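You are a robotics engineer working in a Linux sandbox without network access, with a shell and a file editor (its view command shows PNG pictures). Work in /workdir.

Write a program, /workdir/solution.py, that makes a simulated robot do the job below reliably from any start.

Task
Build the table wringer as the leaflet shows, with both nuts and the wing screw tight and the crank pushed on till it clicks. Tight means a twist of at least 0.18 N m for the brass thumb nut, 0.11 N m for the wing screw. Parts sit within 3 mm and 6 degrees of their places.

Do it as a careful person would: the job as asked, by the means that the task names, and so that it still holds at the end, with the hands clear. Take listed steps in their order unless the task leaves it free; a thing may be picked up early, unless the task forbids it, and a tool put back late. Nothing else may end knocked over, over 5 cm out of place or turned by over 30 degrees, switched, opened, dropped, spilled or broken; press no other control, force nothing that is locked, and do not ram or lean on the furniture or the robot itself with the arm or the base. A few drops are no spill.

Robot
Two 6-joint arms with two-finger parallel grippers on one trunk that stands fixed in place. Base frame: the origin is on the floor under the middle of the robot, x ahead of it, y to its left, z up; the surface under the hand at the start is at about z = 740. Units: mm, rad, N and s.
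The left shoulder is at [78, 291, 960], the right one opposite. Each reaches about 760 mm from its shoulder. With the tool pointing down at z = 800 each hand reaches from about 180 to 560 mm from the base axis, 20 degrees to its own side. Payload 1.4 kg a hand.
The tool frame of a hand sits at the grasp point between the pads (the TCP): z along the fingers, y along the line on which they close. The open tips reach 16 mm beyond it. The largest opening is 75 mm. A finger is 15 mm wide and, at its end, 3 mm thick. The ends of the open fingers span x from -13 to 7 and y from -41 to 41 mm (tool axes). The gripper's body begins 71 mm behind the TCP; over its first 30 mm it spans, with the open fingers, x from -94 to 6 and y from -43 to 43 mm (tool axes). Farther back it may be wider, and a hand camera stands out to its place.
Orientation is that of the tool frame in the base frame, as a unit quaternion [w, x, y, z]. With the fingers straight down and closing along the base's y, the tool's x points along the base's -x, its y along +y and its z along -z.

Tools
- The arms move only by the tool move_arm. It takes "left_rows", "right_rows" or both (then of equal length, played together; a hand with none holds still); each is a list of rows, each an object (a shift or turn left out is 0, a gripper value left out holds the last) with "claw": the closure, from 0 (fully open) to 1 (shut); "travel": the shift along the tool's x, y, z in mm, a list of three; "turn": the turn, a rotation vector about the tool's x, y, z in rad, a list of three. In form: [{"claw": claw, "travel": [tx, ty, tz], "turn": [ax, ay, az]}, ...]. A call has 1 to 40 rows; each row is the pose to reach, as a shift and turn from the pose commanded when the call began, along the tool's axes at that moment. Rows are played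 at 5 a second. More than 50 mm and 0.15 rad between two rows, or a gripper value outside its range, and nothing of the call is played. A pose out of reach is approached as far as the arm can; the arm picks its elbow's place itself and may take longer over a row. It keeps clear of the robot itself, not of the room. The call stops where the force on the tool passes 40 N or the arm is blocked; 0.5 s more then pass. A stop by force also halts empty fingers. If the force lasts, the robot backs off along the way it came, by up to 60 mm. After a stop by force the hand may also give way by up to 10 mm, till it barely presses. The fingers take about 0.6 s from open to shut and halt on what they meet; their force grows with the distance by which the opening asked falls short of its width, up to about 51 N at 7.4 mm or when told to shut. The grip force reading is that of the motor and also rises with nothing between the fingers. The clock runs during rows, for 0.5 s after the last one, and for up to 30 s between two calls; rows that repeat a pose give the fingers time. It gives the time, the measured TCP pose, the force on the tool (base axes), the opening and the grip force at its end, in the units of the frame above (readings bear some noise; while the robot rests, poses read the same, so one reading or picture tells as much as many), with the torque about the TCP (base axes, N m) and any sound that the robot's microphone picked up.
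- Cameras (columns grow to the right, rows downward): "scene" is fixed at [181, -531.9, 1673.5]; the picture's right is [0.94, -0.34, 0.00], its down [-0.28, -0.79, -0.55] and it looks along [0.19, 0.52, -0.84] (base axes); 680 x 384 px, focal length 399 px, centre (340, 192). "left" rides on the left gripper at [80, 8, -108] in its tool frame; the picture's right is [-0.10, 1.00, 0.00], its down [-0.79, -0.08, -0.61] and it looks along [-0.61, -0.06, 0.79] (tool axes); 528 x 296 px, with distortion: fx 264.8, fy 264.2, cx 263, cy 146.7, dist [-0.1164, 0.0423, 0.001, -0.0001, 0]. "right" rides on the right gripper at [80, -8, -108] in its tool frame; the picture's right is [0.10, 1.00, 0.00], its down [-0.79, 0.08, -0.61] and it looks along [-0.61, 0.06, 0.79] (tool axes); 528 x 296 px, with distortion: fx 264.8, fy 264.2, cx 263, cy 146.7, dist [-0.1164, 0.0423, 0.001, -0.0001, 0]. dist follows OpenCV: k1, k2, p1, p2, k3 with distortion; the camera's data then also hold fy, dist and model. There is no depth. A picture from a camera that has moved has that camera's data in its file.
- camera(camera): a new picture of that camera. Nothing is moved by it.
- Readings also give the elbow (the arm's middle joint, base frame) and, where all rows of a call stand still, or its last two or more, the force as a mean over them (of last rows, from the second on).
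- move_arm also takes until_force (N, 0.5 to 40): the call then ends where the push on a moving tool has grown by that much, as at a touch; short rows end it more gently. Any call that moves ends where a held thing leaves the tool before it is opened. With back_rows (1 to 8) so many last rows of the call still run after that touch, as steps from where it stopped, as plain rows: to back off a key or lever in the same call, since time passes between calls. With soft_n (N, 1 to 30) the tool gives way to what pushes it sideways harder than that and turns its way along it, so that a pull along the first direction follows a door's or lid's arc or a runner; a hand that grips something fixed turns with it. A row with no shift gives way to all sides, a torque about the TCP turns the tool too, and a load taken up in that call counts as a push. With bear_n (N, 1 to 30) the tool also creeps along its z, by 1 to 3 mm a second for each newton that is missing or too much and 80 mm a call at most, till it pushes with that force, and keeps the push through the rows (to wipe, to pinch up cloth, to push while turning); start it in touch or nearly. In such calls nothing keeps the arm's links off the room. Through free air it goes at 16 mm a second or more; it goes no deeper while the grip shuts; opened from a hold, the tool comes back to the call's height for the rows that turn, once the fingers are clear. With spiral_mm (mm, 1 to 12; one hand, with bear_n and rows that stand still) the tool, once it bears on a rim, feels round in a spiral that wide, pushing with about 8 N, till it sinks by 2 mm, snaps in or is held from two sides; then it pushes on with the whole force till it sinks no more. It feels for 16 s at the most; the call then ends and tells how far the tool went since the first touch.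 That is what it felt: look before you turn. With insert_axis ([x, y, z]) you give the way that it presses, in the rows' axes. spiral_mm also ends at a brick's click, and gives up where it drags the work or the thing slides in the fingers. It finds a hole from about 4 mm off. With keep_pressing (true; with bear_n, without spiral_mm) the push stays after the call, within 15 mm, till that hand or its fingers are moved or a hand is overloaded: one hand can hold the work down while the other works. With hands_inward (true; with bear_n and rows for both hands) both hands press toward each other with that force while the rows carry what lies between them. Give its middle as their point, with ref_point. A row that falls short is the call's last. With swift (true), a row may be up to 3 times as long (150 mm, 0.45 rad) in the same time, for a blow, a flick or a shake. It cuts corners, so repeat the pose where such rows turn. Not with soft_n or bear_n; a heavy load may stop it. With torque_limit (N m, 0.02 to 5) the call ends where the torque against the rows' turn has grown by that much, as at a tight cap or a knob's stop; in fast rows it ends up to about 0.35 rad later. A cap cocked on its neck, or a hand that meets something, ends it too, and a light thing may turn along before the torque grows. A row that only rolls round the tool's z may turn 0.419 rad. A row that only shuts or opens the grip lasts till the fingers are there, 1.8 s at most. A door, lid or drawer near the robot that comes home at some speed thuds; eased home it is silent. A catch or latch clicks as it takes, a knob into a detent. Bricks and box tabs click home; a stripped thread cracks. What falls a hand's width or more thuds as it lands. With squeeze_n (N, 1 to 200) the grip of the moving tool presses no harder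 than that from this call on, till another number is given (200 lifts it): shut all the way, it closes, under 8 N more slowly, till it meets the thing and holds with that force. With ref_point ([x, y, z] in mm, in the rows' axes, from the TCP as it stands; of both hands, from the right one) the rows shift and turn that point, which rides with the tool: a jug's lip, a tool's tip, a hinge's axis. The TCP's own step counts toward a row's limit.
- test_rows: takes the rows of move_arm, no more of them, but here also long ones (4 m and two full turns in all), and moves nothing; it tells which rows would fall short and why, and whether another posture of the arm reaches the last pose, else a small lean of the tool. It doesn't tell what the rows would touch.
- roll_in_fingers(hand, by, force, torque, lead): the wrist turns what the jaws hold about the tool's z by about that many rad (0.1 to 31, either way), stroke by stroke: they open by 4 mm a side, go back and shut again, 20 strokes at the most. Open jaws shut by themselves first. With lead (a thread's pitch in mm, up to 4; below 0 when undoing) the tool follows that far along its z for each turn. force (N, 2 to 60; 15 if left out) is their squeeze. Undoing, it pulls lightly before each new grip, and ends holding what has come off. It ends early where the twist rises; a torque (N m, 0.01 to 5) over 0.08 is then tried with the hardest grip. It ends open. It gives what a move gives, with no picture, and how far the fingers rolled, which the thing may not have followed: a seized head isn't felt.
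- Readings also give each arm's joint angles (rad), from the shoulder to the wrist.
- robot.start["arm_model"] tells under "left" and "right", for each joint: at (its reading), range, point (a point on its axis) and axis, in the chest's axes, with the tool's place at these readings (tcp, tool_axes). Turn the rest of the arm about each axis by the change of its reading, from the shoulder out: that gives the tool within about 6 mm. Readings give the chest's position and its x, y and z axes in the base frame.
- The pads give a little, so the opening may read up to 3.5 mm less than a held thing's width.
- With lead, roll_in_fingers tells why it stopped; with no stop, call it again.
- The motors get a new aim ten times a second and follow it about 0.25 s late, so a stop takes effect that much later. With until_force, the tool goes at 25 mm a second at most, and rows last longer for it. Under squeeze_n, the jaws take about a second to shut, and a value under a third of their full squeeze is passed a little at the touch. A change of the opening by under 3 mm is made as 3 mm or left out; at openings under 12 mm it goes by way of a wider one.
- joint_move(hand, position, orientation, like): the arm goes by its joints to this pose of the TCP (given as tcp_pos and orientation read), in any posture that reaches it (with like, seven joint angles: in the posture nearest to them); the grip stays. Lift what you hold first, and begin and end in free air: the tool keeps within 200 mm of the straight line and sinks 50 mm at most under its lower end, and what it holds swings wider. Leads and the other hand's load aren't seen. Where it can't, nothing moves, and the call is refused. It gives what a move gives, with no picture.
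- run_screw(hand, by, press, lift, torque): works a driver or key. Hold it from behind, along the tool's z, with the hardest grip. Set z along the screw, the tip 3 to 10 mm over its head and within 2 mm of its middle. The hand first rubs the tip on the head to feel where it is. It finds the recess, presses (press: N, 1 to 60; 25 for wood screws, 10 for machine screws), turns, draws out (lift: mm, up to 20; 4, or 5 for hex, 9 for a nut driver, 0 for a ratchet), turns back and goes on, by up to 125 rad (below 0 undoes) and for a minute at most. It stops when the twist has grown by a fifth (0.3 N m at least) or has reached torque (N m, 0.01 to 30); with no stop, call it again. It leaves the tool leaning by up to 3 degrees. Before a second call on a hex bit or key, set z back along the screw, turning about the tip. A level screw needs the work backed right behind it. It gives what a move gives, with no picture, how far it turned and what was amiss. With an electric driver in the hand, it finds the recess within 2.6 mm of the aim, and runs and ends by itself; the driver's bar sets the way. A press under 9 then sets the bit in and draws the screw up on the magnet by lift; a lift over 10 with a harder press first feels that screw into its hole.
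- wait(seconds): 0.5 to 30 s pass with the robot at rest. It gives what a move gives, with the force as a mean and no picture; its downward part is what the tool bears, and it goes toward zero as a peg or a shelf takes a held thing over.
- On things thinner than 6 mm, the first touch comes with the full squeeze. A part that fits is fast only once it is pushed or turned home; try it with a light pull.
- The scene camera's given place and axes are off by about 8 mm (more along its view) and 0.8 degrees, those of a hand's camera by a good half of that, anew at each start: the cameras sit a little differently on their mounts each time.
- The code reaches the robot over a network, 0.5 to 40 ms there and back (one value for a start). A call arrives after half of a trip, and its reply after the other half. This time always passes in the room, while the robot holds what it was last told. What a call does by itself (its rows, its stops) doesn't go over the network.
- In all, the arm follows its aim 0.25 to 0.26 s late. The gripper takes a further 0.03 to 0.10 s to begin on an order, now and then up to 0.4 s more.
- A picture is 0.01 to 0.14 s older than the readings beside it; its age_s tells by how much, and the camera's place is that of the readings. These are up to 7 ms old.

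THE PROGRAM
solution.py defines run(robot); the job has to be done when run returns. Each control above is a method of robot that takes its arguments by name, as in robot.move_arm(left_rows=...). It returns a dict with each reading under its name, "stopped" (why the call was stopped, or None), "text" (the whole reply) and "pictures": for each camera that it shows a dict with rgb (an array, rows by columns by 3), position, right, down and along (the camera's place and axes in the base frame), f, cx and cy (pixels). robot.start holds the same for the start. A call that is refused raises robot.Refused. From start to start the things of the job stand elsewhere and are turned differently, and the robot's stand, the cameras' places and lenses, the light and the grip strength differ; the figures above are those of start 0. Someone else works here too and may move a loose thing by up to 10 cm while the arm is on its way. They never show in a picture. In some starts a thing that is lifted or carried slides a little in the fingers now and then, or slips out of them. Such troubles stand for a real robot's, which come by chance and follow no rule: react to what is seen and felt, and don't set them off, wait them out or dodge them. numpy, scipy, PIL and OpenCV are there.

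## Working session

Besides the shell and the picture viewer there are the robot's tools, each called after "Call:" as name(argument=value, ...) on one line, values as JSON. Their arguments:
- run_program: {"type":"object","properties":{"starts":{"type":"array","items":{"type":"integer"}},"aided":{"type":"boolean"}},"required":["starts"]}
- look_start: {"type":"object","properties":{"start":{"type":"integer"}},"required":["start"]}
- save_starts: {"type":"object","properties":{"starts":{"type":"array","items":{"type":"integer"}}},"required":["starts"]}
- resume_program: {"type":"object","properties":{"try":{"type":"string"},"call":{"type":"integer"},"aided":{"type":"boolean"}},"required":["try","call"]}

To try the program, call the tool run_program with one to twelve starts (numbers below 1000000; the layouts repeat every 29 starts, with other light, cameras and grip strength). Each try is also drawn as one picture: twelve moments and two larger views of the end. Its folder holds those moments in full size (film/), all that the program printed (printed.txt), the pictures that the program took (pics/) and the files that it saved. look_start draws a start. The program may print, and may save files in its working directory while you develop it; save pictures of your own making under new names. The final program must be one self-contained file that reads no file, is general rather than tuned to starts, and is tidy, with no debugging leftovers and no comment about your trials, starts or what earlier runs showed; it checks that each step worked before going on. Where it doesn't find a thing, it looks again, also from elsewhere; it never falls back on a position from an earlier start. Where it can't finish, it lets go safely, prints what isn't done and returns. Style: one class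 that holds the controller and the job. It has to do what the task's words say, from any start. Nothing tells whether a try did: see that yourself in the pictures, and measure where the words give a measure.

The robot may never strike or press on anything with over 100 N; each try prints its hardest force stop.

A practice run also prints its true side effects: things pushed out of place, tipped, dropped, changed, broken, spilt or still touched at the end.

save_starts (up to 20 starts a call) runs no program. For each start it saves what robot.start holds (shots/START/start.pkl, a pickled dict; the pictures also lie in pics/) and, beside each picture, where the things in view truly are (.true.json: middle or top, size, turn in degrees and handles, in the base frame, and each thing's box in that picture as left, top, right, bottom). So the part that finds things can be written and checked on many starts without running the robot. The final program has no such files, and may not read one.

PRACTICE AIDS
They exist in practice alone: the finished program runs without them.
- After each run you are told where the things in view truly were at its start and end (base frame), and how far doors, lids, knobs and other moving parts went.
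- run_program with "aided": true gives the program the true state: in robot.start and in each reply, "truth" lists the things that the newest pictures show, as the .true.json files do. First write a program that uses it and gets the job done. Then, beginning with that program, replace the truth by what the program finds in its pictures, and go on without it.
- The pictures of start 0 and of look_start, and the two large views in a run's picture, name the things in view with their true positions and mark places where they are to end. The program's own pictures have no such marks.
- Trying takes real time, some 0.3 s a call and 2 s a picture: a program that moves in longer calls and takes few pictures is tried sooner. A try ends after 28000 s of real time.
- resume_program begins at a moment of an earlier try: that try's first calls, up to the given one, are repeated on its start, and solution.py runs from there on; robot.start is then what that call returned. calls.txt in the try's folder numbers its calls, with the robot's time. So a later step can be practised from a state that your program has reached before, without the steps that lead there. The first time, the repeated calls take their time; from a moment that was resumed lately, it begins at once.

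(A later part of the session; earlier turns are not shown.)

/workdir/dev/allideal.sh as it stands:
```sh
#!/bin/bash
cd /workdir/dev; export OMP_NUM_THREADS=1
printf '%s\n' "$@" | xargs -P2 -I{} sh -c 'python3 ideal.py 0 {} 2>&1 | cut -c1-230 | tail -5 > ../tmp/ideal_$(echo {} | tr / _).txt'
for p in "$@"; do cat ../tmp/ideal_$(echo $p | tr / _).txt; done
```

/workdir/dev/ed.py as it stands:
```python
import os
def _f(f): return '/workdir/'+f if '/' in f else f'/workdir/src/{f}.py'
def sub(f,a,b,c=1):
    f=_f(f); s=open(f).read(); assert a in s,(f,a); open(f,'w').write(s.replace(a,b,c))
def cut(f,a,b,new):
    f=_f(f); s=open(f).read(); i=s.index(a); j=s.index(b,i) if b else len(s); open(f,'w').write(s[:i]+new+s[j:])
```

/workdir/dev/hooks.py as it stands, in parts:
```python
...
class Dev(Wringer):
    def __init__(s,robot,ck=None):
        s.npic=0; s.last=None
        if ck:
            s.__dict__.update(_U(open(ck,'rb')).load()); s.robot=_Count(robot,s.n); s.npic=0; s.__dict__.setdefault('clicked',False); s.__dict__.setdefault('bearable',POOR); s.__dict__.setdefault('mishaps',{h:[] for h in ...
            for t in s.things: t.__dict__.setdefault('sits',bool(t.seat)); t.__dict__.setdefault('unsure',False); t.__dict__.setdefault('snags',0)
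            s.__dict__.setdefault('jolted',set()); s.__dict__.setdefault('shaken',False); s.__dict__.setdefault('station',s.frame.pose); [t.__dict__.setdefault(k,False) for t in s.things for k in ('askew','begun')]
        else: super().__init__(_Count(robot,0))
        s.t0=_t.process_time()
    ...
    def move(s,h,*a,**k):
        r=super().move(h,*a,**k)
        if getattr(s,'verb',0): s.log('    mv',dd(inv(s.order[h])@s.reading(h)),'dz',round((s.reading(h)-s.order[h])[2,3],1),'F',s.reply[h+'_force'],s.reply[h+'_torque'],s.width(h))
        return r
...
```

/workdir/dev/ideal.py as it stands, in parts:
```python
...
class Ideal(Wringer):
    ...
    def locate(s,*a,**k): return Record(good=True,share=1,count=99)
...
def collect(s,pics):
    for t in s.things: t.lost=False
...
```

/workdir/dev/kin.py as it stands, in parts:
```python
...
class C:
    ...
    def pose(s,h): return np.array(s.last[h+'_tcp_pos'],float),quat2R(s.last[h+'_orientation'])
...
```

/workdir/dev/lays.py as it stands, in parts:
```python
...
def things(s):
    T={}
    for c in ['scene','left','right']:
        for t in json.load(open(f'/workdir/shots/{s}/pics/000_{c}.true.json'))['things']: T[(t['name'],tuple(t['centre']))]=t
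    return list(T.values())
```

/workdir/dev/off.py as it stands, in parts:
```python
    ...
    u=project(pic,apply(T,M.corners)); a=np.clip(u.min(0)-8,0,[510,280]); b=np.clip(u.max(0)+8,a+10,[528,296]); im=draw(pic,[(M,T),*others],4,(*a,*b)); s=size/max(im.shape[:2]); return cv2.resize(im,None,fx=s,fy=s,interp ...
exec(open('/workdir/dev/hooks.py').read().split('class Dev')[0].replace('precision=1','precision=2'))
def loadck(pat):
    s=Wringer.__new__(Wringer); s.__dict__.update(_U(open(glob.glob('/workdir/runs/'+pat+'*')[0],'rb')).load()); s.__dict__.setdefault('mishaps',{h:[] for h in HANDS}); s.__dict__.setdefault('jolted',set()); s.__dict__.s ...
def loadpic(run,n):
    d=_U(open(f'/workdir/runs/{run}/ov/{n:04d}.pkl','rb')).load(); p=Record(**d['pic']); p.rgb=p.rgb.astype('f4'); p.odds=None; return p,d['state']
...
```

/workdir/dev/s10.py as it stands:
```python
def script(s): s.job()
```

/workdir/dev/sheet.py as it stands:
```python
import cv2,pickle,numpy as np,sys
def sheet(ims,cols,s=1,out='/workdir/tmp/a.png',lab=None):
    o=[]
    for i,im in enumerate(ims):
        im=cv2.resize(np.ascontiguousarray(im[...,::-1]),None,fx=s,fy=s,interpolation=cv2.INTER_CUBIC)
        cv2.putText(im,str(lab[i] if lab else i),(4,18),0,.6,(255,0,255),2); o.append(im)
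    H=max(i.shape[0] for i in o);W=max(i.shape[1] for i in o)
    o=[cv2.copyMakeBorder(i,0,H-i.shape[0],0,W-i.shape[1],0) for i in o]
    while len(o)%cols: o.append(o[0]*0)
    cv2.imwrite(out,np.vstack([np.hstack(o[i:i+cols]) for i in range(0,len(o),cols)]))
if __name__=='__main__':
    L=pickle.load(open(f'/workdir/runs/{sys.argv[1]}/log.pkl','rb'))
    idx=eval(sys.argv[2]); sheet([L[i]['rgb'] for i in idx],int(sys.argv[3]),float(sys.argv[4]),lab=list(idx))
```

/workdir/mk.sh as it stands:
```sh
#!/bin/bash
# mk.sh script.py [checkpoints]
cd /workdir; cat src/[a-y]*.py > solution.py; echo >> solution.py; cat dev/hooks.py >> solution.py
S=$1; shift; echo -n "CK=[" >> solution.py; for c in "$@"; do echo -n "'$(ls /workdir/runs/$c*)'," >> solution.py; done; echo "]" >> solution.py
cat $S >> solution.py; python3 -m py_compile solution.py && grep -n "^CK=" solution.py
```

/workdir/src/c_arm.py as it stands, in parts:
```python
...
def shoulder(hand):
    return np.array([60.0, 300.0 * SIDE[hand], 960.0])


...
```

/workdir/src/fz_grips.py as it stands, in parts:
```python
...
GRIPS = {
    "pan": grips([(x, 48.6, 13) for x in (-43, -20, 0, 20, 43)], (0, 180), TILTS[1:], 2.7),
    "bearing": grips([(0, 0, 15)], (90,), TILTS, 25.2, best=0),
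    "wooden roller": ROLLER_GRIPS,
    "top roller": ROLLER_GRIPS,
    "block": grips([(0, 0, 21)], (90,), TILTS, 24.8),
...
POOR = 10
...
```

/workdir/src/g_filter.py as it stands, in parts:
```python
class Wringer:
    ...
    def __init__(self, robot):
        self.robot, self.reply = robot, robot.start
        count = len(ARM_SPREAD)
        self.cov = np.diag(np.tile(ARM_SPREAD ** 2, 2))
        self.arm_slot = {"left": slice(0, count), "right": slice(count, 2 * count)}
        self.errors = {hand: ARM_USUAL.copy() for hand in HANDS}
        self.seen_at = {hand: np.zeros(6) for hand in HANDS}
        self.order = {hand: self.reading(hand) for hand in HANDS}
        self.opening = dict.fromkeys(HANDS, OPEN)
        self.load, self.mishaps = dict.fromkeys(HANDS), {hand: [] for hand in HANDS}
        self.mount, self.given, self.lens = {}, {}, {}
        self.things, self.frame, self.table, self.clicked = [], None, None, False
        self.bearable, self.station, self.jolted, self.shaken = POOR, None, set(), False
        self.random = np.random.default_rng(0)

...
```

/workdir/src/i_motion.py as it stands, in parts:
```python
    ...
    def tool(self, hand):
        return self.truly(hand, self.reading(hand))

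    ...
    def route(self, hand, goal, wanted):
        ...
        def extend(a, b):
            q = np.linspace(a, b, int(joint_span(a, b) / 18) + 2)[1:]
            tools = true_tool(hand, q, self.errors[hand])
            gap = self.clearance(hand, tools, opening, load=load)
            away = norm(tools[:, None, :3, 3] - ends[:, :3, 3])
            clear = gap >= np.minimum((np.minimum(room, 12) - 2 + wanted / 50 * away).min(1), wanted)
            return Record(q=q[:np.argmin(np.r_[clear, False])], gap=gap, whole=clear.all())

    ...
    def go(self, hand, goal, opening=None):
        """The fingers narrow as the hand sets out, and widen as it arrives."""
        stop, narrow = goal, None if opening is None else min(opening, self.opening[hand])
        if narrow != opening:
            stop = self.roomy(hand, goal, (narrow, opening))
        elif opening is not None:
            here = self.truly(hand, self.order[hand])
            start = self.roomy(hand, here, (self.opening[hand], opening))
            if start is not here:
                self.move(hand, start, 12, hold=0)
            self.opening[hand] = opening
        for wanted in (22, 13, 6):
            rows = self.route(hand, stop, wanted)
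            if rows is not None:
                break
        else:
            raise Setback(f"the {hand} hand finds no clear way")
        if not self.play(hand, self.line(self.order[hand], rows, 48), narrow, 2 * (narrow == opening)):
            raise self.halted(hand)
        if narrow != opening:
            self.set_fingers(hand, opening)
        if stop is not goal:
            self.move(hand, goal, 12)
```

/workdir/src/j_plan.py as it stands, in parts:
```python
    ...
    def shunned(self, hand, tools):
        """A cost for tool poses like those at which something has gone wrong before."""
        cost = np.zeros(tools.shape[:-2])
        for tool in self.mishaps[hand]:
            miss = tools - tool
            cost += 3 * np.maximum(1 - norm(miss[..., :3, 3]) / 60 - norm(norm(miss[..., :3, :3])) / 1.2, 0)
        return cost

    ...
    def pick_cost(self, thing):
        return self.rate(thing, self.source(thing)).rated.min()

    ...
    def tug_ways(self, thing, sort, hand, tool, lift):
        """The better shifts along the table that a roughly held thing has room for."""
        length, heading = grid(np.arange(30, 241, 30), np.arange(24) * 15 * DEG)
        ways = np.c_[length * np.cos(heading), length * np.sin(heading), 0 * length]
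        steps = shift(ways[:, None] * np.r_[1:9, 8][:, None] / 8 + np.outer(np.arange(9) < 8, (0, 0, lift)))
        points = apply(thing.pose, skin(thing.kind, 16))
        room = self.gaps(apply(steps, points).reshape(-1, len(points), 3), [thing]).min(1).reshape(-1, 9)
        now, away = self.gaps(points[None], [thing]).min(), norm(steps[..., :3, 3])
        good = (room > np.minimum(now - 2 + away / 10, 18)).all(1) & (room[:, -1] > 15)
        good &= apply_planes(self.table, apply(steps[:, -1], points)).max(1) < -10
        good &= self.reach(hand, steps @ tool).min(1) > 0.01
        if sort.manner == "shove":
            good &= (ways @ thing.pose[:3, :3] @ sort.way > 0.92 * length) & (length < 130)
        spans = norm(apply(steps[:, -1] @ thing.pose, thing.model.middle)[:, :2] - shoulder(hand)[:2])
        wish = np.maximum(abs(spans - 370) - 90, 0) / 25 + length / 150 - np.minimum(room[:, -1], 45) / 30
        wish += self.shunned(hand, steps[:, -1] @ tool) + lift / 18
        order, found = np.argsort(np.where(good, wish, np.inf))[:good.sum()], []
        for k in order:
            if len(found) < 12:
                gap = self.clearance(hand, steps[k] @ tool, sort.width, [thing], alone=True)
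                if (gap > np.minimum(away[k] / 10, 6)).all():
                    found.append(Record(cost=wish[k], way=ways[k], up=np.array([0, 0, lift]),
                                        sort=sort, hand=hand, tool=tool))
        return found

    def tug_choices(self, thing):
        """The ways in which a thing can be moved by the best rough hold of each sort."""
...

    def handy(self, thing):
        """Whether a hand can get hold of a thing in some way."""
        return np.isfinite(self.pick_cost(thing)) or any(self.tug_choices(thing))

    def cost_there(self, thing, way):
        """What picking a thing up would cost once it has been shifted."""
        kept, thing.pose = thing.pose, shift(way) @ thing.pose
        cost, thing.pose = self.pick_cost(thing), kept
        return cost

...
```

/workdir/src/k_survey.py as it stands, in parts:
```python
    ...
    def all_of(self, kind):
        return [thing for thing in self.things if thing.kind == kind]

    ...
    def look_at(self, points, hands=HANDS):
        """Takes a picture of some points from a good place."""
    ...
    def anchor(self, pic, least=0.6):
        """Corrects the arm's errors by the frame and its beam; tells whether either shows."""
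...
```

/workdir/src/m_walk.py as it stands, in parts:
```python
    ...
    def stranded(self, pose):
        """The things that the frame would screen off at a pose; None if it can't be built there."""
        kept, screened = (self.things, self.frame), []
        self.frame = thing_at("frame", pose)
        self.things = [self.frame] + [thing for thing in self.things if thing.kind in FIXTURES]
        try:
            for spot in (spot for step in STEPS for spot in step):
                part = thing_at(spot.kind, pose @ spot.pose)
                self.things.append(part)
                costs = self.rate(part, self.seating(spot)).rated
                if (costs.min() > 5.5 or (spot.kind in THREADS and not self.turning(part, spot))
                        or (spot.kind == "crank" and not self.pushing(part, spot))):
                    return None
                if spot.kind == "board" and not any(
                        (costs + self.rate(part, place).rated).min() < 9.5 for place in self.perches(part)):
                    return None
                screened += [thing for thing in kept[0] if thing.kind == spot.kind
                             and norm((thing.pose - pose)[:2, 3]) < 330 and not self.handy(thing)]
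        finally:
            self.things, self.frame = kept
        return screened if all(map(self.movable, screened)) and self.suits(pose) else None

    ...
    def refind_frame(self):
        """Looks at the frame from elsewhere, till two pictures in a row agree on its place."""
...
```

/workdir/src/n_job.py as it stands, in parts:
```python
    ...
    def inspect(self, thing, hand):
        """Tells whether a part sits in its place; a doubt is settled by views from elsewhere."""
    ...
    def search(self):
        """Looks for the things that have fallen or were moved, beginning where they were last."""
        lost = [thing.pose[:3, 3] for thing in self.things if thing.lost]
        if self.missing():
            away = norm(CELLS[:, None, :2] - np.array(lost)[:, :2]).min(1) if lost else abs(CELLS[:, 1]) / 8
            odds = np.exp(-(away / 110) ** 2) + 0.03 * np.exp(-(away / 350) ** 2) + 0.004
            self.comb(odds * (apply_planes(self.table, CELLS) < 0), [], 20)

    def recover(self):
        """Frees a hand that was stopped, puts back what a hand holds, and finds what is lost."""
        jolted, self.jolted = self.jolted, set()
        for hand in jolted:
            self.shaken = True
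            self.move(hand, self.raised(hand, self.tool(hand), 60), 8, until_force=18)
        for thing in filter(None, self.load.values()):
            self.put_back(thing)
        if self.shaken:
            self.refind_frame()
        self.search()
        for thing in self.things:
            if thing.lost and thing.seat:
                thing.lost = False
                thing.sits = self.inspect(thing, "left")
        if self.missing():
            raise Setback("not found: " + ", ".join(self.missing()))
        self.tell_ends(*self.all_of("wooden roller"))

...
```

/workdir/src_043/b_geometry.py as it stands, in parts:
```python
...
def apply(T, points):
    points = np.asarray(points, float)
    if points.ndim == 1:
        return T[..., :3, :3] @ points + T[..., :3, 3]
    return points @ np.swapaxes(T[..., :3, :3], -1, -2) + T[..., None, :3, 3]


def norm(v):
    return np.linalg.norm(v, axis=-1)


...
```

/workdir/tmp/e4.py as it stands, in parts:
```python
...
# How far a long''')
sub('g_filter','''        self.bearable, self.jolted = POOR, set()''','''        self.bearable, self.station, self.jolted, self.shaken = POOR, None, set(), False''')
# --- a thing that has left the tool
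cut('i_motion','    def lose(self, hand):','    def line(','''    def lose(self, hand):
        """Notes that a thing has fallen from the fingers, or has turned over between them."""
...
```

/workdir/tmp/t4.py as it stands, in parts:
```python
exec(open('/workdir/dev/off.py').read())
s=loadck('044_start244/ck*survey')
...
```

```bash
cd /workdir; cat > tmp/e.py <<'E'
from ed import *
sub('i_motion',"for wanted in (22, 13, 6):","for wanted in (36, 22, 13, 6)[not self.load[hand]:]:")
sub('i_motion',"- 2 + wanted / 50 * away)","- 2 + min(wanted, 26) / 50 * away)")
sub('n_job','''    def recover(self):''','''    def check_round(self, point):
        """Looks whether the things round a place where a hand has knocked still lie as they did."""
        near = [t for t in self.things if t.kind in (*GRIPS, "holder") and not (t.seat or t.lost)
                and norm((apply(t.pose, t.model.middle) - point)[:2]) < 140 + t.model.radius / 2]
        misses = {id(thing): 0 for thing in near}
        for _ in range(3):
            if near:
                pic = self.look_at(np.concatenate([apply(t.pose, t.model.points[::8]) for t in near]))
                self.anchor(pic)
                fits = [self.locate(pic, thing, insist=True) for thing in near]
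                for thing, fit in zip(near, fits):
                    misses[id(thing)] += fit.count > 30
                near = [thing for thing, fit in zip(near, fits) if not fit.good]
        for thing in near:
            thing.lost = misses[id(thing)] > 1

    def recover(self):''')
sub('n_job','''            self.shaken = True
            self.move(hand, self.raised''','''            self.shaken = True
            self.knocks.append(self.tool(hand)[:3, 3])
            self.move(hand, self.raised''')
sub('n_job','''            self.refind_frame()
        self.search()
        for thing in self.things:
''','''            self.refind_frame()
        while self.knocks:
            self.check_round(self.knocks.pop())
        self.search()
        self.all_of("holder")[0].lost = False
        for thing in self.things:
''')
sub('g_filter',"self.bearable, self.station, self.jolted, self.shaken = POOR, None, set(), False","self.bearable, self.station = POOR, None\n        self.jolted, self.knocks, self.shaken = set(), [], False")
sub('dev/off.py',"s.__dict__.setdefault('shaken',False);","s.__dict__.setdefault('shaken',False); s.__dict__.setdefault('knocks',[]);")
sub('dev/hooks.py',"s.__dict__.setdefault('shaken',False);","s.__dict__.setdefault('shaken',False); s.__dict__.setdefault('knocks',[]);")
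E
PYTHONPATH=dev python3 tmp/e.py; grep -n "holder" src/*.py | grep -v e_parts; cat > tmp/t5.py <<'E'
exec(open('/workdir/dev/off.py').read())
for n in (161,168,177,250,405):
    s=loadck('044_start244/ck*survey')
    p,st=loadpic('044_start244',n); s.things=st['things']; s.errors=st['errors']; s.frame=s.things[0]; s.cov=st['cov'].astype('f8')
    H=s.all_of('holder')[0]; f=s.locate(p,H,insist=True); print(n,f.good,f.share,f.count,end=' ')
    H.lost=True; s.collect([p]); print(H.lost,H.pose[:2,3])
E
OMP_NUM_THREADS=1 python3 tmp/t5.py
```

```text
src/fz_grips.py:181:FIXTURES = ("leaflet", "cradle", "holder")
src/fz_grips.py:204:          {"holder": 1, "screw": 1, "block": 2, "bearing": 2, "nut": 2, "guide": 2, "collar": 2}]
src/j_plan.py:212:        """Places on top of the screw's holder, where a finger can get under a board's edge."""
src/j_plan.py:213:        poses = self.all_of("holder")[0].pose @ spin("z", np.arange(4) * 90 * DEG) @ shift(0, 12, 37.5)
src/j_plan.py:214:        gaps = self.gaps(apply(poses, thing.model.points[::8]), [thing] + self.all_of("holder"))
src/n_job.py:355:        near = [t for t in self.things if t.kind in (*GRIPS, "holder") and not (t.seat or t.lost)
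src/n_job.py:383:        self.all_of("holder")[0].lost = False
161 False 0.20474495696794884 98.0622639276817 False [ 459.   -433.91]
168 False 0.12916747072106927 90.55803749932184 False [ 458.33 -432.63]
177 False 0.24356708686011122 124.26843711318378 False [ 458.55 -434.17]
250 False 0.22901740086510952 62.654721659441385 False [ 457.68 -434.65]
405 False 0.26458315848857067 101.2511090288826 False [ 469.26 -441.85]
```

```bash
cd /workdir; cat > tmp/e.py <<'E'
from ed import *
sub('n_job','''        self.all_of("holder")[0].lost = False
        for thing in self.things:
            if thing.lost and thing.seat:
                thing.lost = False
                thing.sits = self.inspect(thing, "left")
''','''        for thing in self.things:
            if thing.lost and (thing.seat or thing.kind == "holder"):
                thing.lost = False
                thing.sits = bool(thing.seat) and self.inspect(thing, "left")
''')
E
PYTHONPATH=dev python3 tmp/e.py; time dev/allideal.sh '044_start251/ck*placed' '044_start239/ck*placed' '044_start257/ck*placed' '044_start254/ck*placed'
```

```text
  tug beam [192. 114.] [192.  54.]
  tug beam [192.  54.] [207.  28.]
  tug beam [207.  28.] [236.  35.]
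962s cpu109 044_start25 done picks 0 28 swings 0 calls 537 [408.  83.] 67
  tug beam [193. -10.] [193.  20.]
  tug beam [193.  20.] [193.  50.]
  tug beam [193.  50.] [201.  79.]
  tug beam [201.  79.] [231.  79.]
1141s cpu130 044_start23 done picks 0 34 swings 0 calls 594 [371.  21.] -108
  tug block [ 180. -114.] [206. -99.]
  tug block [571. -39.] [ 486. -123.]
  tug beam [198. 215.] [318. 215.]
1063s cpu130 044_start25 done picks 0 31 swings 0 calls 577 [398.   0.] 63
  tug bearing [677. 121.] [495. 226.]
  tug screw [ 630. -450.] [ 485. -489.]
  tug board [ 621. -257.] [ 531. -257.]
977s cpu103 044_start25 done picks 0 29 swings 0 calls 546 [379.  66.] -116
real	4m1.272s
user	7m50.018s
sys	0m1.834s
```

```bash
cd /workdir; cat > tmp/e.py <<'E'
from ed import *
sub('j_plan','''    def handy(self, thing):
        """Whether a hand can get hold of a thing in some way."""
        return np.isfinite(self.pick_cost(thing)) or any(self.tug_choices(thing))
''','''    def handy(self, thing, soon=False):
        """Whether a hand can get hold of a thing; if it is to be soon, after one rough shift at most."""
        return np.isfinite(self.pick_cost(thing)) or any(
            not soon or np.isfinite(self.cost_there(thing, way.way)) for way in self.tug_choices(thing))
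''')
sub('j_plan','''        spans = norm(apply(steps[:, -1] @ thing.pose, thing.model.middle)[:, :2] - shoulder(hand)[:2])
        wish = np.maximum(abs(spans - 370) - 90, 0) / 25 + length / 150 - np.minimum(room[:, -1], 45) / 30
        wish += self.shunned(hand, steps[:, -1] @ tool) + lift / 18
''','''        xy = apply(steps[:, -1] @ thing.pose, thing.model.middle)[:, :2]
        wish = np.maximum(abs(norm(xy - shoulder(hand)[:2]) - 370) - 90, 0) / 25 + length / 150 + lift / 18
        wish += np.maximum(260 - xy[:, 0], 0) / 20 - np.minimum(room[:, -1], 45) / 30
        wish += self.shunned(hand, steps[:, -1] @ tool)
''')
sub('m_walk','''                             and norm((thing.pose - pose)[:2, 3]) < 330 and not self.handy(thing)]''',
'''                             and norm((thing.pose - pose)[:2, 3]) < 330
                             and not self.handy(thing, soon=thing.pose[0, 3] < pose[0, 3])]''')
E
PYTHONPATH=dev python3 tmp/e.py; sed -i 's/tail -5/tail -7/' dev/allideal.sh; time dev/allideal.sh '044_start251/ck*survey' '044_start239/ck*survey' '044_start257/ck*survey' '044_start244/ck*survey'
```

```text
  tug beam [192. 113.] [252. 113.]
1048s cpu140 044_start25 done picks 2 29 swings 1 calls 570 [418.  87.] 67
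  tug beam [193. -40.] [280. -17.]
  tug bearing [235. 164.] [280.  86.]
1148s cpu143 044_start23 done picks 4 34 swings 1 calls 610 [380.  33.] -107
  tug block [ 180. -114.] [202. -93.]
  tug block [571. -39.] [ 486. -123.]
  tug beam [198. 215.] [318. 215.]
1048s cpu144 044_start25 done picks 2 31 swings 1 calls 584 [409.  11.] 63
  tug board [ 576. -317.] [ 576. -347.]
  tug collar [ 720. -139.] [ 539. -244.]
  tug screw [ 536. -575.] [ 450. -552.]
  tug board [ 719. -420.] [ 512. -540.]
1380s cpu203 044_start24 done picks 9 42 swings 4 calls 712 [408. -33.] -116
real	5m51.286s
user	10m25.988s
sys	0m3.921s
```

```bash
cd /workdir; ./mk.sh dev/s10.py
```

```text
3158:CK=[]
```

Call:
run_program(starts=[272,280,283,284,268,286,273,261,264])

```text
start 272: the program ran to its end; ended at 2221 s after 1235 calls; force stops 0; side effects: none; picture: runs/045_start272/film.png
truly, at the start (base frame, mm): wringer frame middle [574.0, 25.0, 849.0], turned 84.0 degrees; drip pan middle [376.0, 358.0, 750.0], turned -86.0 degrees; bronze bearing middle [457.0, 90.0, 751.0], turned -34.0 degrees; pressure block middle [455.0, -94.0, 753.0], turned -88.0 degrees; bronze bearing middle [349.0, 209.0, 751.0], turned 53.0 degrees; pressure block middle [347.0, -486.0, 753.0], turned 83.0 degrees; wooden roller middle [526.0, 330.0, 770.0], turned 27.0 degrees; top roller middle [594.0, 376.0, 770.0], turned -153.0 degrees; leaf spring middle [370.0, 16.0, 750.0], turned -89.0 degrees; top beam middle [294.0, -62.0, 750.0], turned -95.0 degrees; steel collar middle [248.0, -226.0, 746.0], turned -166.0 degrees; feed board middle [470.0, -265.0, 746.0], turned -88.0 degrees; cloth guide middle [369.0, -156.0, 751.0], turned -173.0 degrees; steel collar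 middle [424.0, -147.0, 746.0], turned -66.0 degrees; feed board middle [718.0, -423.0, 746.0], turned -83.0 degrees; cloth guide middle [631.0, -159.0, 751.0], turned 38.0 degrees
truly, at the end (base frame, mm): top beam middle [382.0, 41.0, 926.0], turned -124.0 degrees; steel collar middle [453.0, 112.0, 938.0], turned -127.0 degrees; brass thumb nut middle [452.0, 113.0, 952.0], turned 110.0 degrees; wing screw middle [382.0, 41.0, 937.0], turned 36.0 degrees; crank middle [470.0, 165.0, 790.0], turned -34.0 degrees; screw stand middle [403.0, -374.0, 759.0], turned -90.0 degrees
BUILT

start 280: the program ran to its end; ended at 2309 s after 1338 calls; force stops 0; side effects: none; picture: runs/045_start280/film.png
truly, at the start (base frame, mm): wringer frame middle [506.0, 104.0, 849.0], turned 111.0 degrees; drip pan middle [254.0, 553.0, 750.0], turned -87.0 degrees; bronze bearing middle [284.0, 425.0, 751.0], turned 161.0 degrees; pressure block middle [216.0, -140.0, 753.0], turned 101.0 degrees; bronze bearing middle [563.0, 291.0, 751.0], turned -121.0 degrees; pressure block middle [341.0, -42.0, 753.0], turned 112.0 degrees; wooden roller middle [437.0, 460.0, 770.0], turned -19.0 degrees; top roller middle [518.0, 442.0, 770.0], turned 161.0 degrees; leaf spring middle [278.0, 120.0, 750.0], turned -96.0 degrees; top beam middle [196.0, 113.0, 750.0], turned -90.0 degrees; steel collar middle [274.0, -118.0, 746.0], turned 50.0 degrees; feed board middle [428.0, -130.0, 746.0], turned -88.0 degrees; cloth guide middle [326.0, 143.0, 751.0], turned -94.0 degrees; steel collar middle [322.0, -158.0, 746.0], turned 141.0 degrees; feed board middle [563.0, -343.0, 746.0], turned 84.0 degrees; cloth guide middle [473.0, -339.0, 751.0], turned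 109.0 degrees
truly, at the end (base frame, mm): wringer frame middle [412.0, 77.0, 849.0], turned 67.0 degrees; drip pan middle [412.0, 80.0, 764.0], turned 67.0 degrees; wooden roller middle [416.0, 90.0, 820.0], turned 158.0 degrees; top roller middle [413.0, 80.0, 864.0], turned 158.0 degrees; top beam middle [412.0, 81.0, 926.0], turned 68.0 degrees; feed board middle [361.0, 104.0, 834.0], turned -112.0 degrees; cloth guide middle [490.0, 114.0, 851.0], turned 6.0 degrees; feed board middle [466.0, 59.0, 834.0], turned 67.0 degrees; cloth guide middle [443.0, 4.0, 851.0], turned -19.0 degrees; brass thumb nut middle [467.0, 168.0, 952.0], turned -18.0 degrees; brass thumb nut middle [360.0, -4.0, 952.0], turned 178.0 degrees; wing screw middle [412.0, 81.0, 937.0], turned -171.0 degrees; crank middle [471.0, 223.0, 790.0], turned 159.0 degrees; roller rest middle [479.0, 455.0, 747.0], turned -109.0 degrees; screw stand middle [355.0, -276.0, 759.0], turned -90.0 degrees
Setback: the collar can't be made out in the fingers.
Setback: the nut is not where it was.
Setback: the crank does not click home.
BUILT

start 283: the program ran to its end; ended at 2205 s after 1223 calls; force stops 0; side effects: none; picture: runs/045_start283/film.png
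truly, at the start (base frame, mm): wringer frame middle [520.0, 52.0, 849.0], turned -91.0 degrees; drip pan middle [438.0, 443.0, 750.0], turned -89.0 degrees; bronze bearing middle [673.0, 123.0, 751.0], turned 129.0 degrees; pressure block middle [394.0, -235.0, 753.0], turned -166.0 degrees; bronze bearing middle [323.0, 236.0, 751.0], turned -179.0 degrees; pressure block middle [688.0, -247.0, 753.0], turned -98.0 degrees; wooden roller middle [574.0, 350.0, 770.0], turned -9.0 degrees; top roller middle [656.0, 347.0, 770.0], turned 171.0 degrees; leaf spring middle [393.0, -23.0, 750.0], turned -89.0 degrees; top beam middle [329.0, 43.0, 750.0], turned -95.0 degrees; steel collar middle [284.0, -144.0, 746.0], turned -154.0 degrees; feed board middle [517.0, -202.0, 746.0], turned -82.0 degrees; cloth guide middle [436.0, -100.0, 751.0], turned 74.0 degrees; steel collar middle [683.0, -387.0, 746.0], turned 122.0 degrees; feed board middle [620.0, -256.0, 746.0], turned -85.0 degrees; cloth guide middle [458.0, -444.0, 751.0], turned 135.0 degrees
truly, at the end (base frame, mm): wringer frame middle [376.0, 63.0, 849.0], turned -115.0 degrees; drip pan middle [373.0, 57.0, 764.0], turned -116.0 degrees; pressure block middle [332.0, -32.0, 876.0], turned -115.0 degrees; wooden roller middle [370.0, 51.0, 820.0], turned -25.0 degrees; top roller middle [375.0, 60.0, 864.0], turned 155.0 degrees; leaf spring middle [373.0, 58.0, 895.0], turned 65.0 degrees; top beam middle [373.0, 58.0, 926.0], turned -115.0 degrees; feed board middle [426.0, 32.0, 834.0], turned -115.0 degrees; cloth guide middle [347.0, 137.0, 851.0], turned -27.0 degrees; feed board middle [322.0, 83.0, 834.0], turned -115.0 degrees; cloth guide middle [296.0, 29.0, 851.0], turned -84.0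 degrees; brass thumb nut middle [431.0, 141.0, 952.0], turned 167.0 degrees; brass thumb nut middle [316.0, -26.0, 952.0], turned -159.0 degrees; wing screw middle [373.0, 58.0, 937.0], turned 81.0 degrees; crank middle [308.0, -80.0, 790.0], turned 153.0 degrees; screw stand middle [458.0, -326.0, 759.0], turned -90.0 degrees
Setback: the bearing slipped in the fingers.
Setback: the block does not sit in its place.
Setback: the crank is not where it was.
BUILT

start 284: the program ran to its end; ended at 2253 s after 1277 calls; force stops 0; side effects: none; picture: runs/045_start284/film.png
truly, at the start (base frame, mm): wringer frame middle [489.0, 284.0, 849.0], turned -77.0 degrees; drip pan middle [303.0, 632.0, 750.0], turned 119.0 degrees; bronze bearing middle [656.0, 404.0, 751.0], turned 43.0 degrees; pressure block middle [301.0, -32.0, 753.0], turned 34.0 degrees; bronze bearing middle [660.0, 252.0, 751.0], turned -19.0 degrees; pressure block middle [682.0, 80.0, 753.0], turned 62.0 degrees; wooden roller middle [452.0, 607.0, 770.0], turned -11.0 degrees; top roller middle [534.0, 602.0, 770.0], turned 169.0 degrees; leaf spring middle [329.0, 290.0, 750.0], turned -87.0 degrees; top beam middle [263.0, 272.0, 750.0], turned 91.0 degrees; steel collar middle [242.0, 66.0, 746.0], turned -20.0 degrees; feed board middle [435.0, 33.0, 746.0], turned -96.0 degrees; cloth guide middle [609.0, -241.0, 751.0], turned -72.0 degrees; steel collar middle [280.0, 16.0, 746.0], turned 142.0 degrees; feed board middle [617.0, -95.0, 746.0], turned 175.0 degrees; cloth guide middle [511.0, -223.0, 751.0], turned 87.0 degrees
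truly, at the end (base frame, mm): wringer frame middle [359.0, 183.0, 849.0], turned 41.0 degrees; drip pan middle [361.0, 186.0, 764.0], turned 41.0 degrees; pressure block middle [287.0, 120.0, 876.0], turned 41.0 degrees; wooden roller middle [368.0, 192.0, 820.0], turned -49.0 degrees; top roller middle [363.0, 186.0, 864.0], turned 131.0 degrees; top beam middle [363.0, 188.0, 926.0], turned 41.0 degrees; steel collar middle [276.0, 133.0, 938.0], turned -69.0 degrees; feed board middle [325.0, 229.0, 834.0], turned 41.0 degrees; cloth guide middle [355.0, 103.0, 851.0], turned 105.0 degrees; feed board middle [401.0, 142.0, 834.0], turned -139.0 degrees; cloth guide middle [445.0, 182.0, 851.0], turned 23.0 degrees; brass thumb nut middle [449.0, 239.0, 952.0], turned -175.0 degrees; brass thumb nut middle [276.0, 133.0, 952.0], turned -157.0 degrees; wing screw middle [363.0, 188.0, 937.0], turned -154.0 degrees; crank middle [477.0, 287.0, 790.0], turned 132.0 degrees; roller rest middle [494.0, 609.0, 747.0], turned -100.0 degrees
Setback: the block does not sit in its place.
Setback: the screw does not go in.
Setback: the crank has slid in the fingers.
BUILT

start 268: the program ran to its end; ended at 2218 s after 1226 calls; force stops 0; side effects: none; picture: runs/045_start268/film.png
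truly, at the start (base frame, mm): wringer frame middle [465.0, 65.0, 849.0], turned -68.0 degrees; drip pan middle [318.0, 445.0, 750.0], turned -88.0 degrees; bronze bearing middle [250.0, 306.0, 751.0], turned -148.0 degrees; pressure block middle [261.0, -222.0, 753.0], turned -66.0 degrees; bronze bearing middle [243.0, 167.0, 751.0], turned -76.0 degrees; pressure block middle [286.0, 238.0, 753.0], turned -2.0 degrees; wooden roller middle [434.0, 364.0, 770.0], turned 0.0 degrees; top roller middle [516.0, 374.0, 770.0], turned -180.0 degrees; leaf spring middle [276.0, 2.0, 750.0], turned -89.0 degrees; top beam middle [201.0, -37.0, 750.0], turned -93.0 degrees; steel collar middle [491.0, -321.0, 746.0], turned 152.0 degrees; feed board middle [380.0, -196.0, 746.0], turned -106.0 degrees; cloth guide middle [623.0, -133.0, 751.0], turned -52.0 degrees; steel collar middle [201.0, -193.0, 746.0], turned -10.0 degrees; feed board middle [488.0, -208.0, 746.0], turned -82.0 degrees; cloth guide middle [635.0, -230.0, 751.0], turned 28.0 degrees
truly, at the end (base frame, mm): wringer frame middle [367.0, 97.0, 849.0], turned -134.0 degrees; drip pan middle [362.0, 93.0, 764.0], turned -134.0 degrees; pressure block middle [433.0, 166.0, 876.0], turned 46.0 degrees; wooden roller middle [357.0, 88.0, 820.0], turned -44.0 degrees; top roller middle [365.0, 95.0, 864.0], turned -43.0 degrees; leaf spring middle [365.0, 94.0, 895.0], turned -134.0 degrees; top beam middle [364.0, 94.0, 926.0], turned -134.0 degrees; feed board middle [405.0, 53.0, 834.0], turned -134.0 degrees; cloth guide middle [363.0, 177.0, 851.0], turned 97.0 degrees; steel collar middle [444.0, 155.0, 938.0], turned -171.0 degrees; feed board middle [322.0, 134.0, 834.0], turned -134.0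 degrees; cloth guide middle [280.0, 91.0, 851.0], turned -174.0 degrees; brass thumb nut middle [444.0, 154.0, 952.0], turned -79.0 degrees; brass thumb nut middle [282.0, 33.0, 952.0], turned 116.0 degrees; wing screw middle [364.0, 94.0, 937.0], turned 42.0 degrees; crank middle [258.0, -17.0, 790.0], turned -43.0 degrees
Setback: the beam is not where it was.
Setback: the board slipped in the fingers.
Setback: the crank does not click home.
BUILT

start 286: the program ran to its end; ended at 2422 s after 1343 calls; force stops 0; side effects: none; picture: runs/045_start286/film.png
truly, at the start (base frame, mm): wringer frame middle [465.0, 2.0, 849.0], turned 87.0 degrees; drip pan middle [265.0, 445.0, 750.0], turned -100.0 degrees; bronze bearing middle [371.0, 160.0, 751.0], turned 4.0 degrees; pressure block middle [192.0, -112.0, 753.0], turned 133.0 degrees; bronze bearing middle [545.0, 220.0, 751.0], turned -136.0 degrees; pressure block middle [582.0, -36.0, 753.0], turned 102.0 degrees; wooden roller middle [412.0, 388.0, 770.0], turned 0.0 degrees; top roller middle [494.0, 398.0, 770.0], turned -180.0 degrees; leaf spring middle [322.0, 115.0, 750.0], turned 95.0 degrees; top beam middle [209.0, 216.0, 750.0], turned 92.0 degrees; steel collar middle [228.0, -162.0, 746.0], turned -50.0 degrees; feed board middle [543.0, -363.0, 746.0], turned -176.0 degrees; cloth guide middle [631.0, -102.0, 751.0], turned 64.0 degrees; steel collar middle [260.0, -94.0, 746.0], turned 31.0 degrees; feed board middle [580.0, -206.0, 746.0], turned 3.0 degrees; cloth guide middle [344.0, -408.0, 751.0], turned 94.0 degrees
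truly, at the end (base frame, mm): wringer frame middle [406.0, -7.0, 849.0], turned 63.0 degrees; drip pan middle [408.0, -1.0, 764.0], turned 62.0 degrees; pressure block middle [362.0, -92.0, 876.0], turned 63.0 degrees; top beam middle [410.0, -2.0, 926.0], turned 63.0 degrees; feed board middle [357.0, 24.0, 834.0], turned 63.0 degrees; cloth guide middle [433.0, -82.0, 851.0], turned 6.0 degrees; feed board middle [460.0, -30.0, 834.0], turned 63.0 degrees; cloth guide middle [487.0, 25.0, 851.0], turned 5.0 degrees; brass thumb nut middle [469.0, 79.0, 952.0], turned 116.0 degrees; brass thumb nut middle [348.0, -84.0, 952.0], turned 89.0 degrees; wing screw middle [410.0, -2.0, 937.0], turned 63.0 degrees; roller rest middle [453.0, 398.0, 747.0], turned -90.0 degrees; screw stand middle [355.0, -275.0, 759.0], turned -90.0 degrees
Setback: the pan is not where it was.
Setback: not found: pan.
Setback: the block is not where it was.
BUILT

start 273: the program ran to its end; ended at 4234 s after 1981 calls; force stops 1, the hardest at 50 N; side effects: mg stand was pushed out of place; picture: runs/045_start273/film.png
truly, at the start (base frame, mm): wringer frame middle [573.0, -86.0, 849.0], turned -97.0 degrees; drip pan middle [402.0, 400.0, 750.0], turned 106.0 degrees; bronze bearing middle [436.0, 250.0, 751.0], turned 74.0 degrees; pressure block middle [384.0, -258.0, 753.0], turned 84.0 degrees; bronze bearing middle [369.0, 243.0, 751.0], turned -60.0 degrees; pressure block middle [406.0, -175.0, 753.0], turned -41.0 degrees; wooden roller middle [561.0, 220.0, 770.0], turned -18.0 degrees; top roller middle [642.0, 204.0, 770.0], turned 162.0 degrees; leaf spring middle [464.0, -76.0, 750.0], turned -88.0 degrees; top beam middle [391.0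, -14.0, 750.0], turned -89.0 degrees; steel collar middle [450.0, 87.0, 746.0], turned 13.0 degrees; feed board middle [570.0, -315.0, 746.0], turned -88.0 degrees; cloth guide middle [677.0, -257.0, 751.0], turned -67.0 degrees; steel collar middle [715.0, -137.0, 746.0], turned -166.0 degrees; feed board middle [713.0, -418.0, 746.0], turned 25.0 degrees; cloth guide middle [632.0, -585.0, 751.0], turned 154.0 degrees
truly, at the end (base frame, mm): wringer frame middle [403.0, -166.0, 849.0], turned -118.0 degrees; drip pan middle [402.0, -169.0, 764.0], turned 62.0 degrees; pressure block middle [449.0, -81.0, 876.0], turned 60.0 degrees; bronze bearing middle [353.0, -258.0, 809.0], turned 62.0 degrees; pressure block middle [354.0, -257.0, 876.0], turned -119.0 degrees; wooden roller middle [395.0, -180.0, 820.0], turned 152.0 degrees; top roller middle [402.0, -170.0, 864.0], turned -28.0 degrees; leaf spring middle [401.0, -170.0, 895.0], turned -118.0 degrees; top beam middle [400.0, -170.0, 926.0], turned -118.0 degrees; steel collar middle [340.0, -250.0, 938.0], turned -19.0 degrees; feed board middle [451.0, -198.0, 834.0], turned -118.0 degrees; cloth guide middle [321.0, -195.0, 851.0], turned 82.0 degrees; steel collar middle [464.0, -89.0, 938.0], turned -88.0 degrees; feed board middle [350.0, -143.0, 834.0], turned 62.0 degrees; cloth guide middle [388.0, -103.0, 851.0], turned -28.0 degrees; brass thumb nut middle [339.0, -250.0, 952.0], turned -131.0 degrees
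Setback: the board is not where it was.
Setback: the guide does not sit in its place.
Setback: not found: guide.
Setback: not found: guide.
Setback: not found: guide.
Setback: not found: guide.
Setback: not found: guide.
Setback: the guide is not where it was.
Setback: not found: guide.
Setback: not found: guide.
Setback: not found: guide.
CRASH <run_path>.Setback: not found: guide

start 261: the program ran to its end; ended at 2138 s after 1237 calls; force stops 0; side effects: none; picture: runs/045_start261/film.png
truly, at the start (base frame, mm): wringer frame middle [526.0, 91.0, 849.0], turned 67.0 degrees; drip pan middle [339.0, 459.0, 750.0], turned -113.0 degrees; bronze bearing middle [317.0, 242.0, 751.0], turned -118.0 degrees; pressure block middle [446.0, -363.0, 753.0], turned 83.0 degrees; bronze bearing middle [497.0, 273.0, 751.0], turned -80.0 degrees; pressure block middle [262.0, -145.0, 753.0], turned -23.0 degrees; wooden roller middle [493.0, 433.0, 770.0], turned -11.0 degrees; top roller middle [575.0, 427.0, 770.0], turned 169.0 degrees; leaf spring middle [354.0, 53.0, 750.0], turned -90.0 degrees; top beam middle [294.0, 88.0, 750.0], turned -93.0 degrees; steel collar middle [292.0, -355.0, 746.0], turned 101.0 degrees; feed board middle [471.0, -166.0, 746.0], turned -87.0 degrees; cloth guide middle [267.0, -210.0, 751.0], turned 142.0 degrees; steel collar middle [532.0, -188.0, 746.0], turned -20.0 degrees; feed board middle [597.0, -189.0, 746.0], turned -85.0 degrees; cloth guide middle [489.0, -281.0, 751.0], turned 111.0 degrees
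truly, at the end (base frame, mm): wringer frame middle [379.0, 137.0, 849.0], turned 34.0 degrees; drip pan middle [383.0, 140.0, 764.0], turned -146.0 degrees; pressure block middle [301.0, 83.0, 876.0], turned 34.0 degrees; wooden roller middle [390.0, 145.0, 820.0], turned -56.0 degrees; top roller middle [382.0, 138.0, 864.0], turned 124.0 degrees; top beam middle [383.0, 140.0, 926.0], turned -146.0 degrees; feed board middle [351.0, 189.0, 834.0], turned -146.0 degrees; cloth guide middle [366.0, 59.0, 851.0], turned 88.0 degrees; steel collar middle [292.0, 98.0, 938.0], turned 44.0 degrees; feed board middle [416.0, 91.0, 834.0], turned -146.0 degrees; cloth guide middle [465.0, 126.0, 851.0], turned 27.0 degrees; brass thumb nut middle [292.0, 98.0, 952.0], turned -89.0 degrees; brass thumb nut middle [475.0, 183.0, 952.0], turned 21.0 degrees; wing screw middle [383.0, 140.0, 937.0], turned -35.0 degrees; crank middle [511.0, 225.0, 790.0], turned -57.0 degrees; screw stand middle [406.0, -276.0, 759.0], turned -90.0 degrees
Setback: the crank does not click home.
BUILT

start 264: the program ran to its end; ended at 2593 s after 1456 calls; force stops 0; side effects: mg spring is still touched; picture: runs/045_start264/film.png
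truly, at the start (base frame, mm): wringer frame middle [526.0, 74.0, 849.0], turned 171.0 degrees; drip pan middle [378.0, 450.0, 750.0], turned -60.0 degrees; bronze bearing middle [336.0, 251.0, 751.0], turned 95.0 degrees; pressure block middle [395.0, -150.0, 753.0], turned 42.0 degrees; bronze bearing middle [391.0, -84.0, 751.0], turned -77.0 degrees; pressure block middle [283.0, -118.0, 753.0], turned 163.0 degrees; wooden roller middle [537.0, 392.0, 770.0], turned 5.0 degrees; top roller middle [618.0, 409.0, 770.0], turned -175.0 degrees; leaf spring middle [336.0, 19.0, 750.0], turned -93.0 degrees; top beam middle [266.0, 30.0, 750.0], turned -91.0 degrees; steel collar middle [291.0, -316.0, 746.0], turned -30.0 degrees; feed board middle [457.0, -192.0, 746.0], turned -90.0 degrees; cloth guide middle [536.0, -93.0, 751.0], turned -128.0 degrees; steel collar middle [460.0, -337.0, 746.0], turned -28.0 degrees; feed board middle [551.0, -235.0, 746.0], turned -84.0 degrees; cloth guide middle [714.0, -320.0, 751.0], turned 170.0 degrees
truly, at the end (base frame, mm): wringer frame middle [385.0, 132.0, 849.0], turned -137.0 degrees; drip pan middle [381.0, 129.0, 764.0], turned -137.0 degrees; pressure block middle [309.0, 61.0, 876.0], turned 43.0 degrees; bronze bearing middle [309.0, 60.0, 809.0], turned -137.0 degrees; pressure block middle [455.0, 196.0, 897.0], turned -137.0 degrees; wooden roller middle [376.0, 122.0, 820.0], turned 133.0 degrees; top roller middle [384.0, 131.0, 864.0], turned -47.0 degrees; leaf spring middle [380.0, 126.0, 977.0], turned 43.0 degrees; top beam middle [463.0, -538.0, 750.0], turned -180.0 degrees; feed board middle [457.0, -192.0, 746.0], turned -90.0 degrees; cloth guide middle [536.0, -93.0, 751.0], turned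 -128.0 degrees; feed board middle [551.0, -235.0, 746.0], turned -84.0 degrees; cloth guide middle [714.0, -320.0, 751.0], turned 170.0 degrees; brass thumb nut middle [340.0, -307.0, 748.0], turned 176.0 degrees; brass thumb nut middle [532.0, -451.0, 748.0], turned -146.0 degrees; wing screw middle [289.0, -189.0, 748.0], turned 165.0 degrees
Setback: the block does not sit in its place.
Setback: the block does not sit in its place.
Setback: the block does not sit in its place.
Setback: the block does not sit in its place.
Setback: the block does not sit in its place.
Setback: the block does not sit in its place.
Setback: the block does not sit in its place.
Setback: the grip on the block missed.
Setback: the block is not where it was.
Setback: the spring slipped in the fingers.
Setback: the spring does not go in.
Setback: the spring slipped in the fingers.
Setback: the spring does not go in.
Setback: the spring does not go in.
Setback: the spring does not go in.
Setback: the spring does not go in.
Setback: the spring slipped in the fingers.
Setback: the spring does not go in.
Setback: the spring does not go in.
CRASH <run_path>.Setback: the spring does not go in
```

```bash
cd /workdir
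grep -n -E "INSTALL|SETBACK" runs/045_start264/log.txt | cut -c1-100 | head -40
```

```text
71:128 284s INSTALL pan [ 0.  0. 14.]
91:174 349s INSTALL bearing [100.   0.  58.]
116:222 415s INSTALL bearing [-100.    0.   58.]
145:263 484s INSTALL wooden roller [ 0.  0. 80.]
167:314 546s INSTALL top roller [  0.   0. 124.]
187:353 601s INSTALL block [100.    0.  123.5]
211:394 665s INSTALL block [-100.     0.   123.5]
230:433 724s SETBACK the block does not sit in its place
231:433 724s INSTALL block [-100.     0.   123.5]
248:472 770s SETBACK the block does not sit in its place
249:472 770s INSTALL block [-100.     0.   123.5]
266:510 810s SETBACK the block does not sit in its place
267:510 810s INSTALL block [-100.     0.   123.5]
284:549 856s SETBACK the block does not sit in its place
285:549 856s INSTALL block [-100.     0.   123.5]
302:587 902s SETBACK the block does not sit in its place
303:587 902s INSTALL block [-100.     0.   123.5]
322:623 945s SETBACK the block does not sit in its place
323:623 945s INSTALL block [-100.     0.   123.5]
345:673 1007s SETBACK the block does not sit in its place
346:673 1007s INSTALL block [-100.     0.   123.5]
352:682 1020s SETBACK the grip on the block missed
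353:682 1020s INSTALL block [-100.     0.   123.5]
358:688 1026s SETBACK the block is not where it was
386:752 1197s INSTALL block [-100.     0.   123.5]
405:787 1238s INSTALL spring [  0.   0. 145.]
421:813 1288s SETBACK the spring slipped in the fingers
429:823 1310s INSTALL spring [  0.   0. 145.]
458:899 1464s SETBACK the spring does not go in
463:906 1476s INSTALL spring [  0.   0. 145.]
472:917 1491s SETBACK the spring slipped in the fingers
480:923 1501s INSTALL spring [  0.   0. 145.]
509:999 1658s SETBACK the spring does not go in
514:1006 1671s INSTALL spring [  0.   0. 145.]
553:1099 1859s SETBACK the spring does not go in
559:1107 1877s INSTALL spring [  0.   0. 145.]
588:1180 2030s SETBACK the spring does not go in
594:1188 2047s INSTALL spring [  0.   0. 145.]
623:1265 2199s SETBACK the spring does not go in
629:1272 2212s INSTALL spring [  0.   0. 145.]
```

```bash
cd /workdir; grep -E "INSTALL|SETBACK|  >|TUG|SWING" runs/045_start273/log.txt | cut -c1-150 | grep -v "torque against" | head -90
```

```text
76 155s TUG board right press [ 575.6 -317.6  740. ] way [ -0. -60.   0.] z [ 14. -22. -97.] y [85. 53.  0.] reach 0.189 tip [-20.6  11.7  20.4]
88 181s TUG board right shove [ 586.7 -374.7  740. ] way [ -7.8 -29.    0. ] z [ 15.  48. -87.] y [-95.  30.   0.] reach 0.165 tip [100.2  -0.4   5.8]
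114 232s   > move_arm | stops so far: 1, the hardest at 50 N stopped in row 4 (right hand): the force on the tool passed its limit at 50 N (the readin
164 314s SWING 1 -45 right 15 [100.  -22.2 167.4] [-107.3  107.3   33.8]
177 339s SWING 1 40 right 15 [100.  -20.1 168.5] [-116.4  116.4   20.5]
237 552s SWING -1 15 right 15 [-100.   -22.2  167.4] [-107.3  107.3   33.8]
264 610s SWING 1 -35 right 15 [100.  -20.1 168.5] [-116.4  116.4   20.5]
278 636s INSTALL pan [ 0.  0. 14.]
350 746s INSTALL bearing [100.   0.  58.]
394 832s INSTALL bearing [-100.    0.   58.]
444 918s INSTALL wooden roller [ 0.  0. 80.]
495 996s INSTALL top roller [  0.   0. 124.]
539 1061s INSTALL block [100.    0.  123.5]
571 1112s INSTALL block [-100.     0.   123.5]
612 1189s   > move_arm | the right tool went since the first touch: [-0.1, 0.8, -43.2] stops so far: 1, the hardest at 50 N stopped in row 1 (right ha
616 1193s INSTALL spring [  0.   0. 145.]
663 1275s INSTALL beam [  0.   0. 176.]
689 1309s INSTALL collar [100.  -16.5 192. ]
718 1350s INSTALL collar [-100.    16.5  192. ]
718 1350s TUG collar right pinch [ 719.5 -139.1  740. ] way [-84.9 -84.9   0. ] z [ 80.  14. -59.] y [-17.  98.   0.] reach 0.108 tip [5.7 1.  6.9]
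769 1428s INSTALL nut [100.  -16.5 204. ]
878 1642s   > move_arm | stops so far: 1, the hardest at 50 N stopped in row 3 (right hand): the torque grew by the amount asked; the commanded pose i
884 1651s INSTALL nut [-100.    16.5  204. ]
990 1899s   > move_arm | stops so far: 1, the hardest at 50 N stopped in row 13 (right hand): the torque grew by the amount asked; the commanded pose 
997 1907s INSTALL screw [  0.   0. 167.]
997 1907s TUG screw right pinch [ 534.3 -575.6  747.8] way [-58.   15.5   0. ] z [ 49.   9. -87.] y [-17.  99.   0.] reach 0.286 tip [-0.9 -2.5 48.8]
1184 2286s   > move_arm | stops so far: 1, the hardest at 50 N stopped in row 7 (right hand): the torque grew by the amount asked; the commanded pose 
1192 2294s INSTALL board [ 0.  57.6 88. ]
1232 2354s INSTALL board [  0.  -57.6  88. ]
1232 2354s TUG board right press [ 717.8 -420.4  740. ] way [-180.    0.    0.] z [ 62. -17. -77.] y [26. 97.  0.] reach 0.132 tip [-38.6  10.9  22.5]
1290 2443s INSTALL guide [ 60.  -57.6 100. ]
1337 2515s INSTALL guide [-60.  -57.6 100. ]
1376 2594s   > move_arm | the right tool went since the first touch: [5.4, -7.5, -18.2] stops so far: 1, the hardest at 50 N stopped in row 1 (right h
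1388 2612s SETBACK the guide does not sit in its place
1780 3673s INSTALL guide [-60.  -57.6 100. ]
1790 3700s SETBACK the guide is not where it was
```

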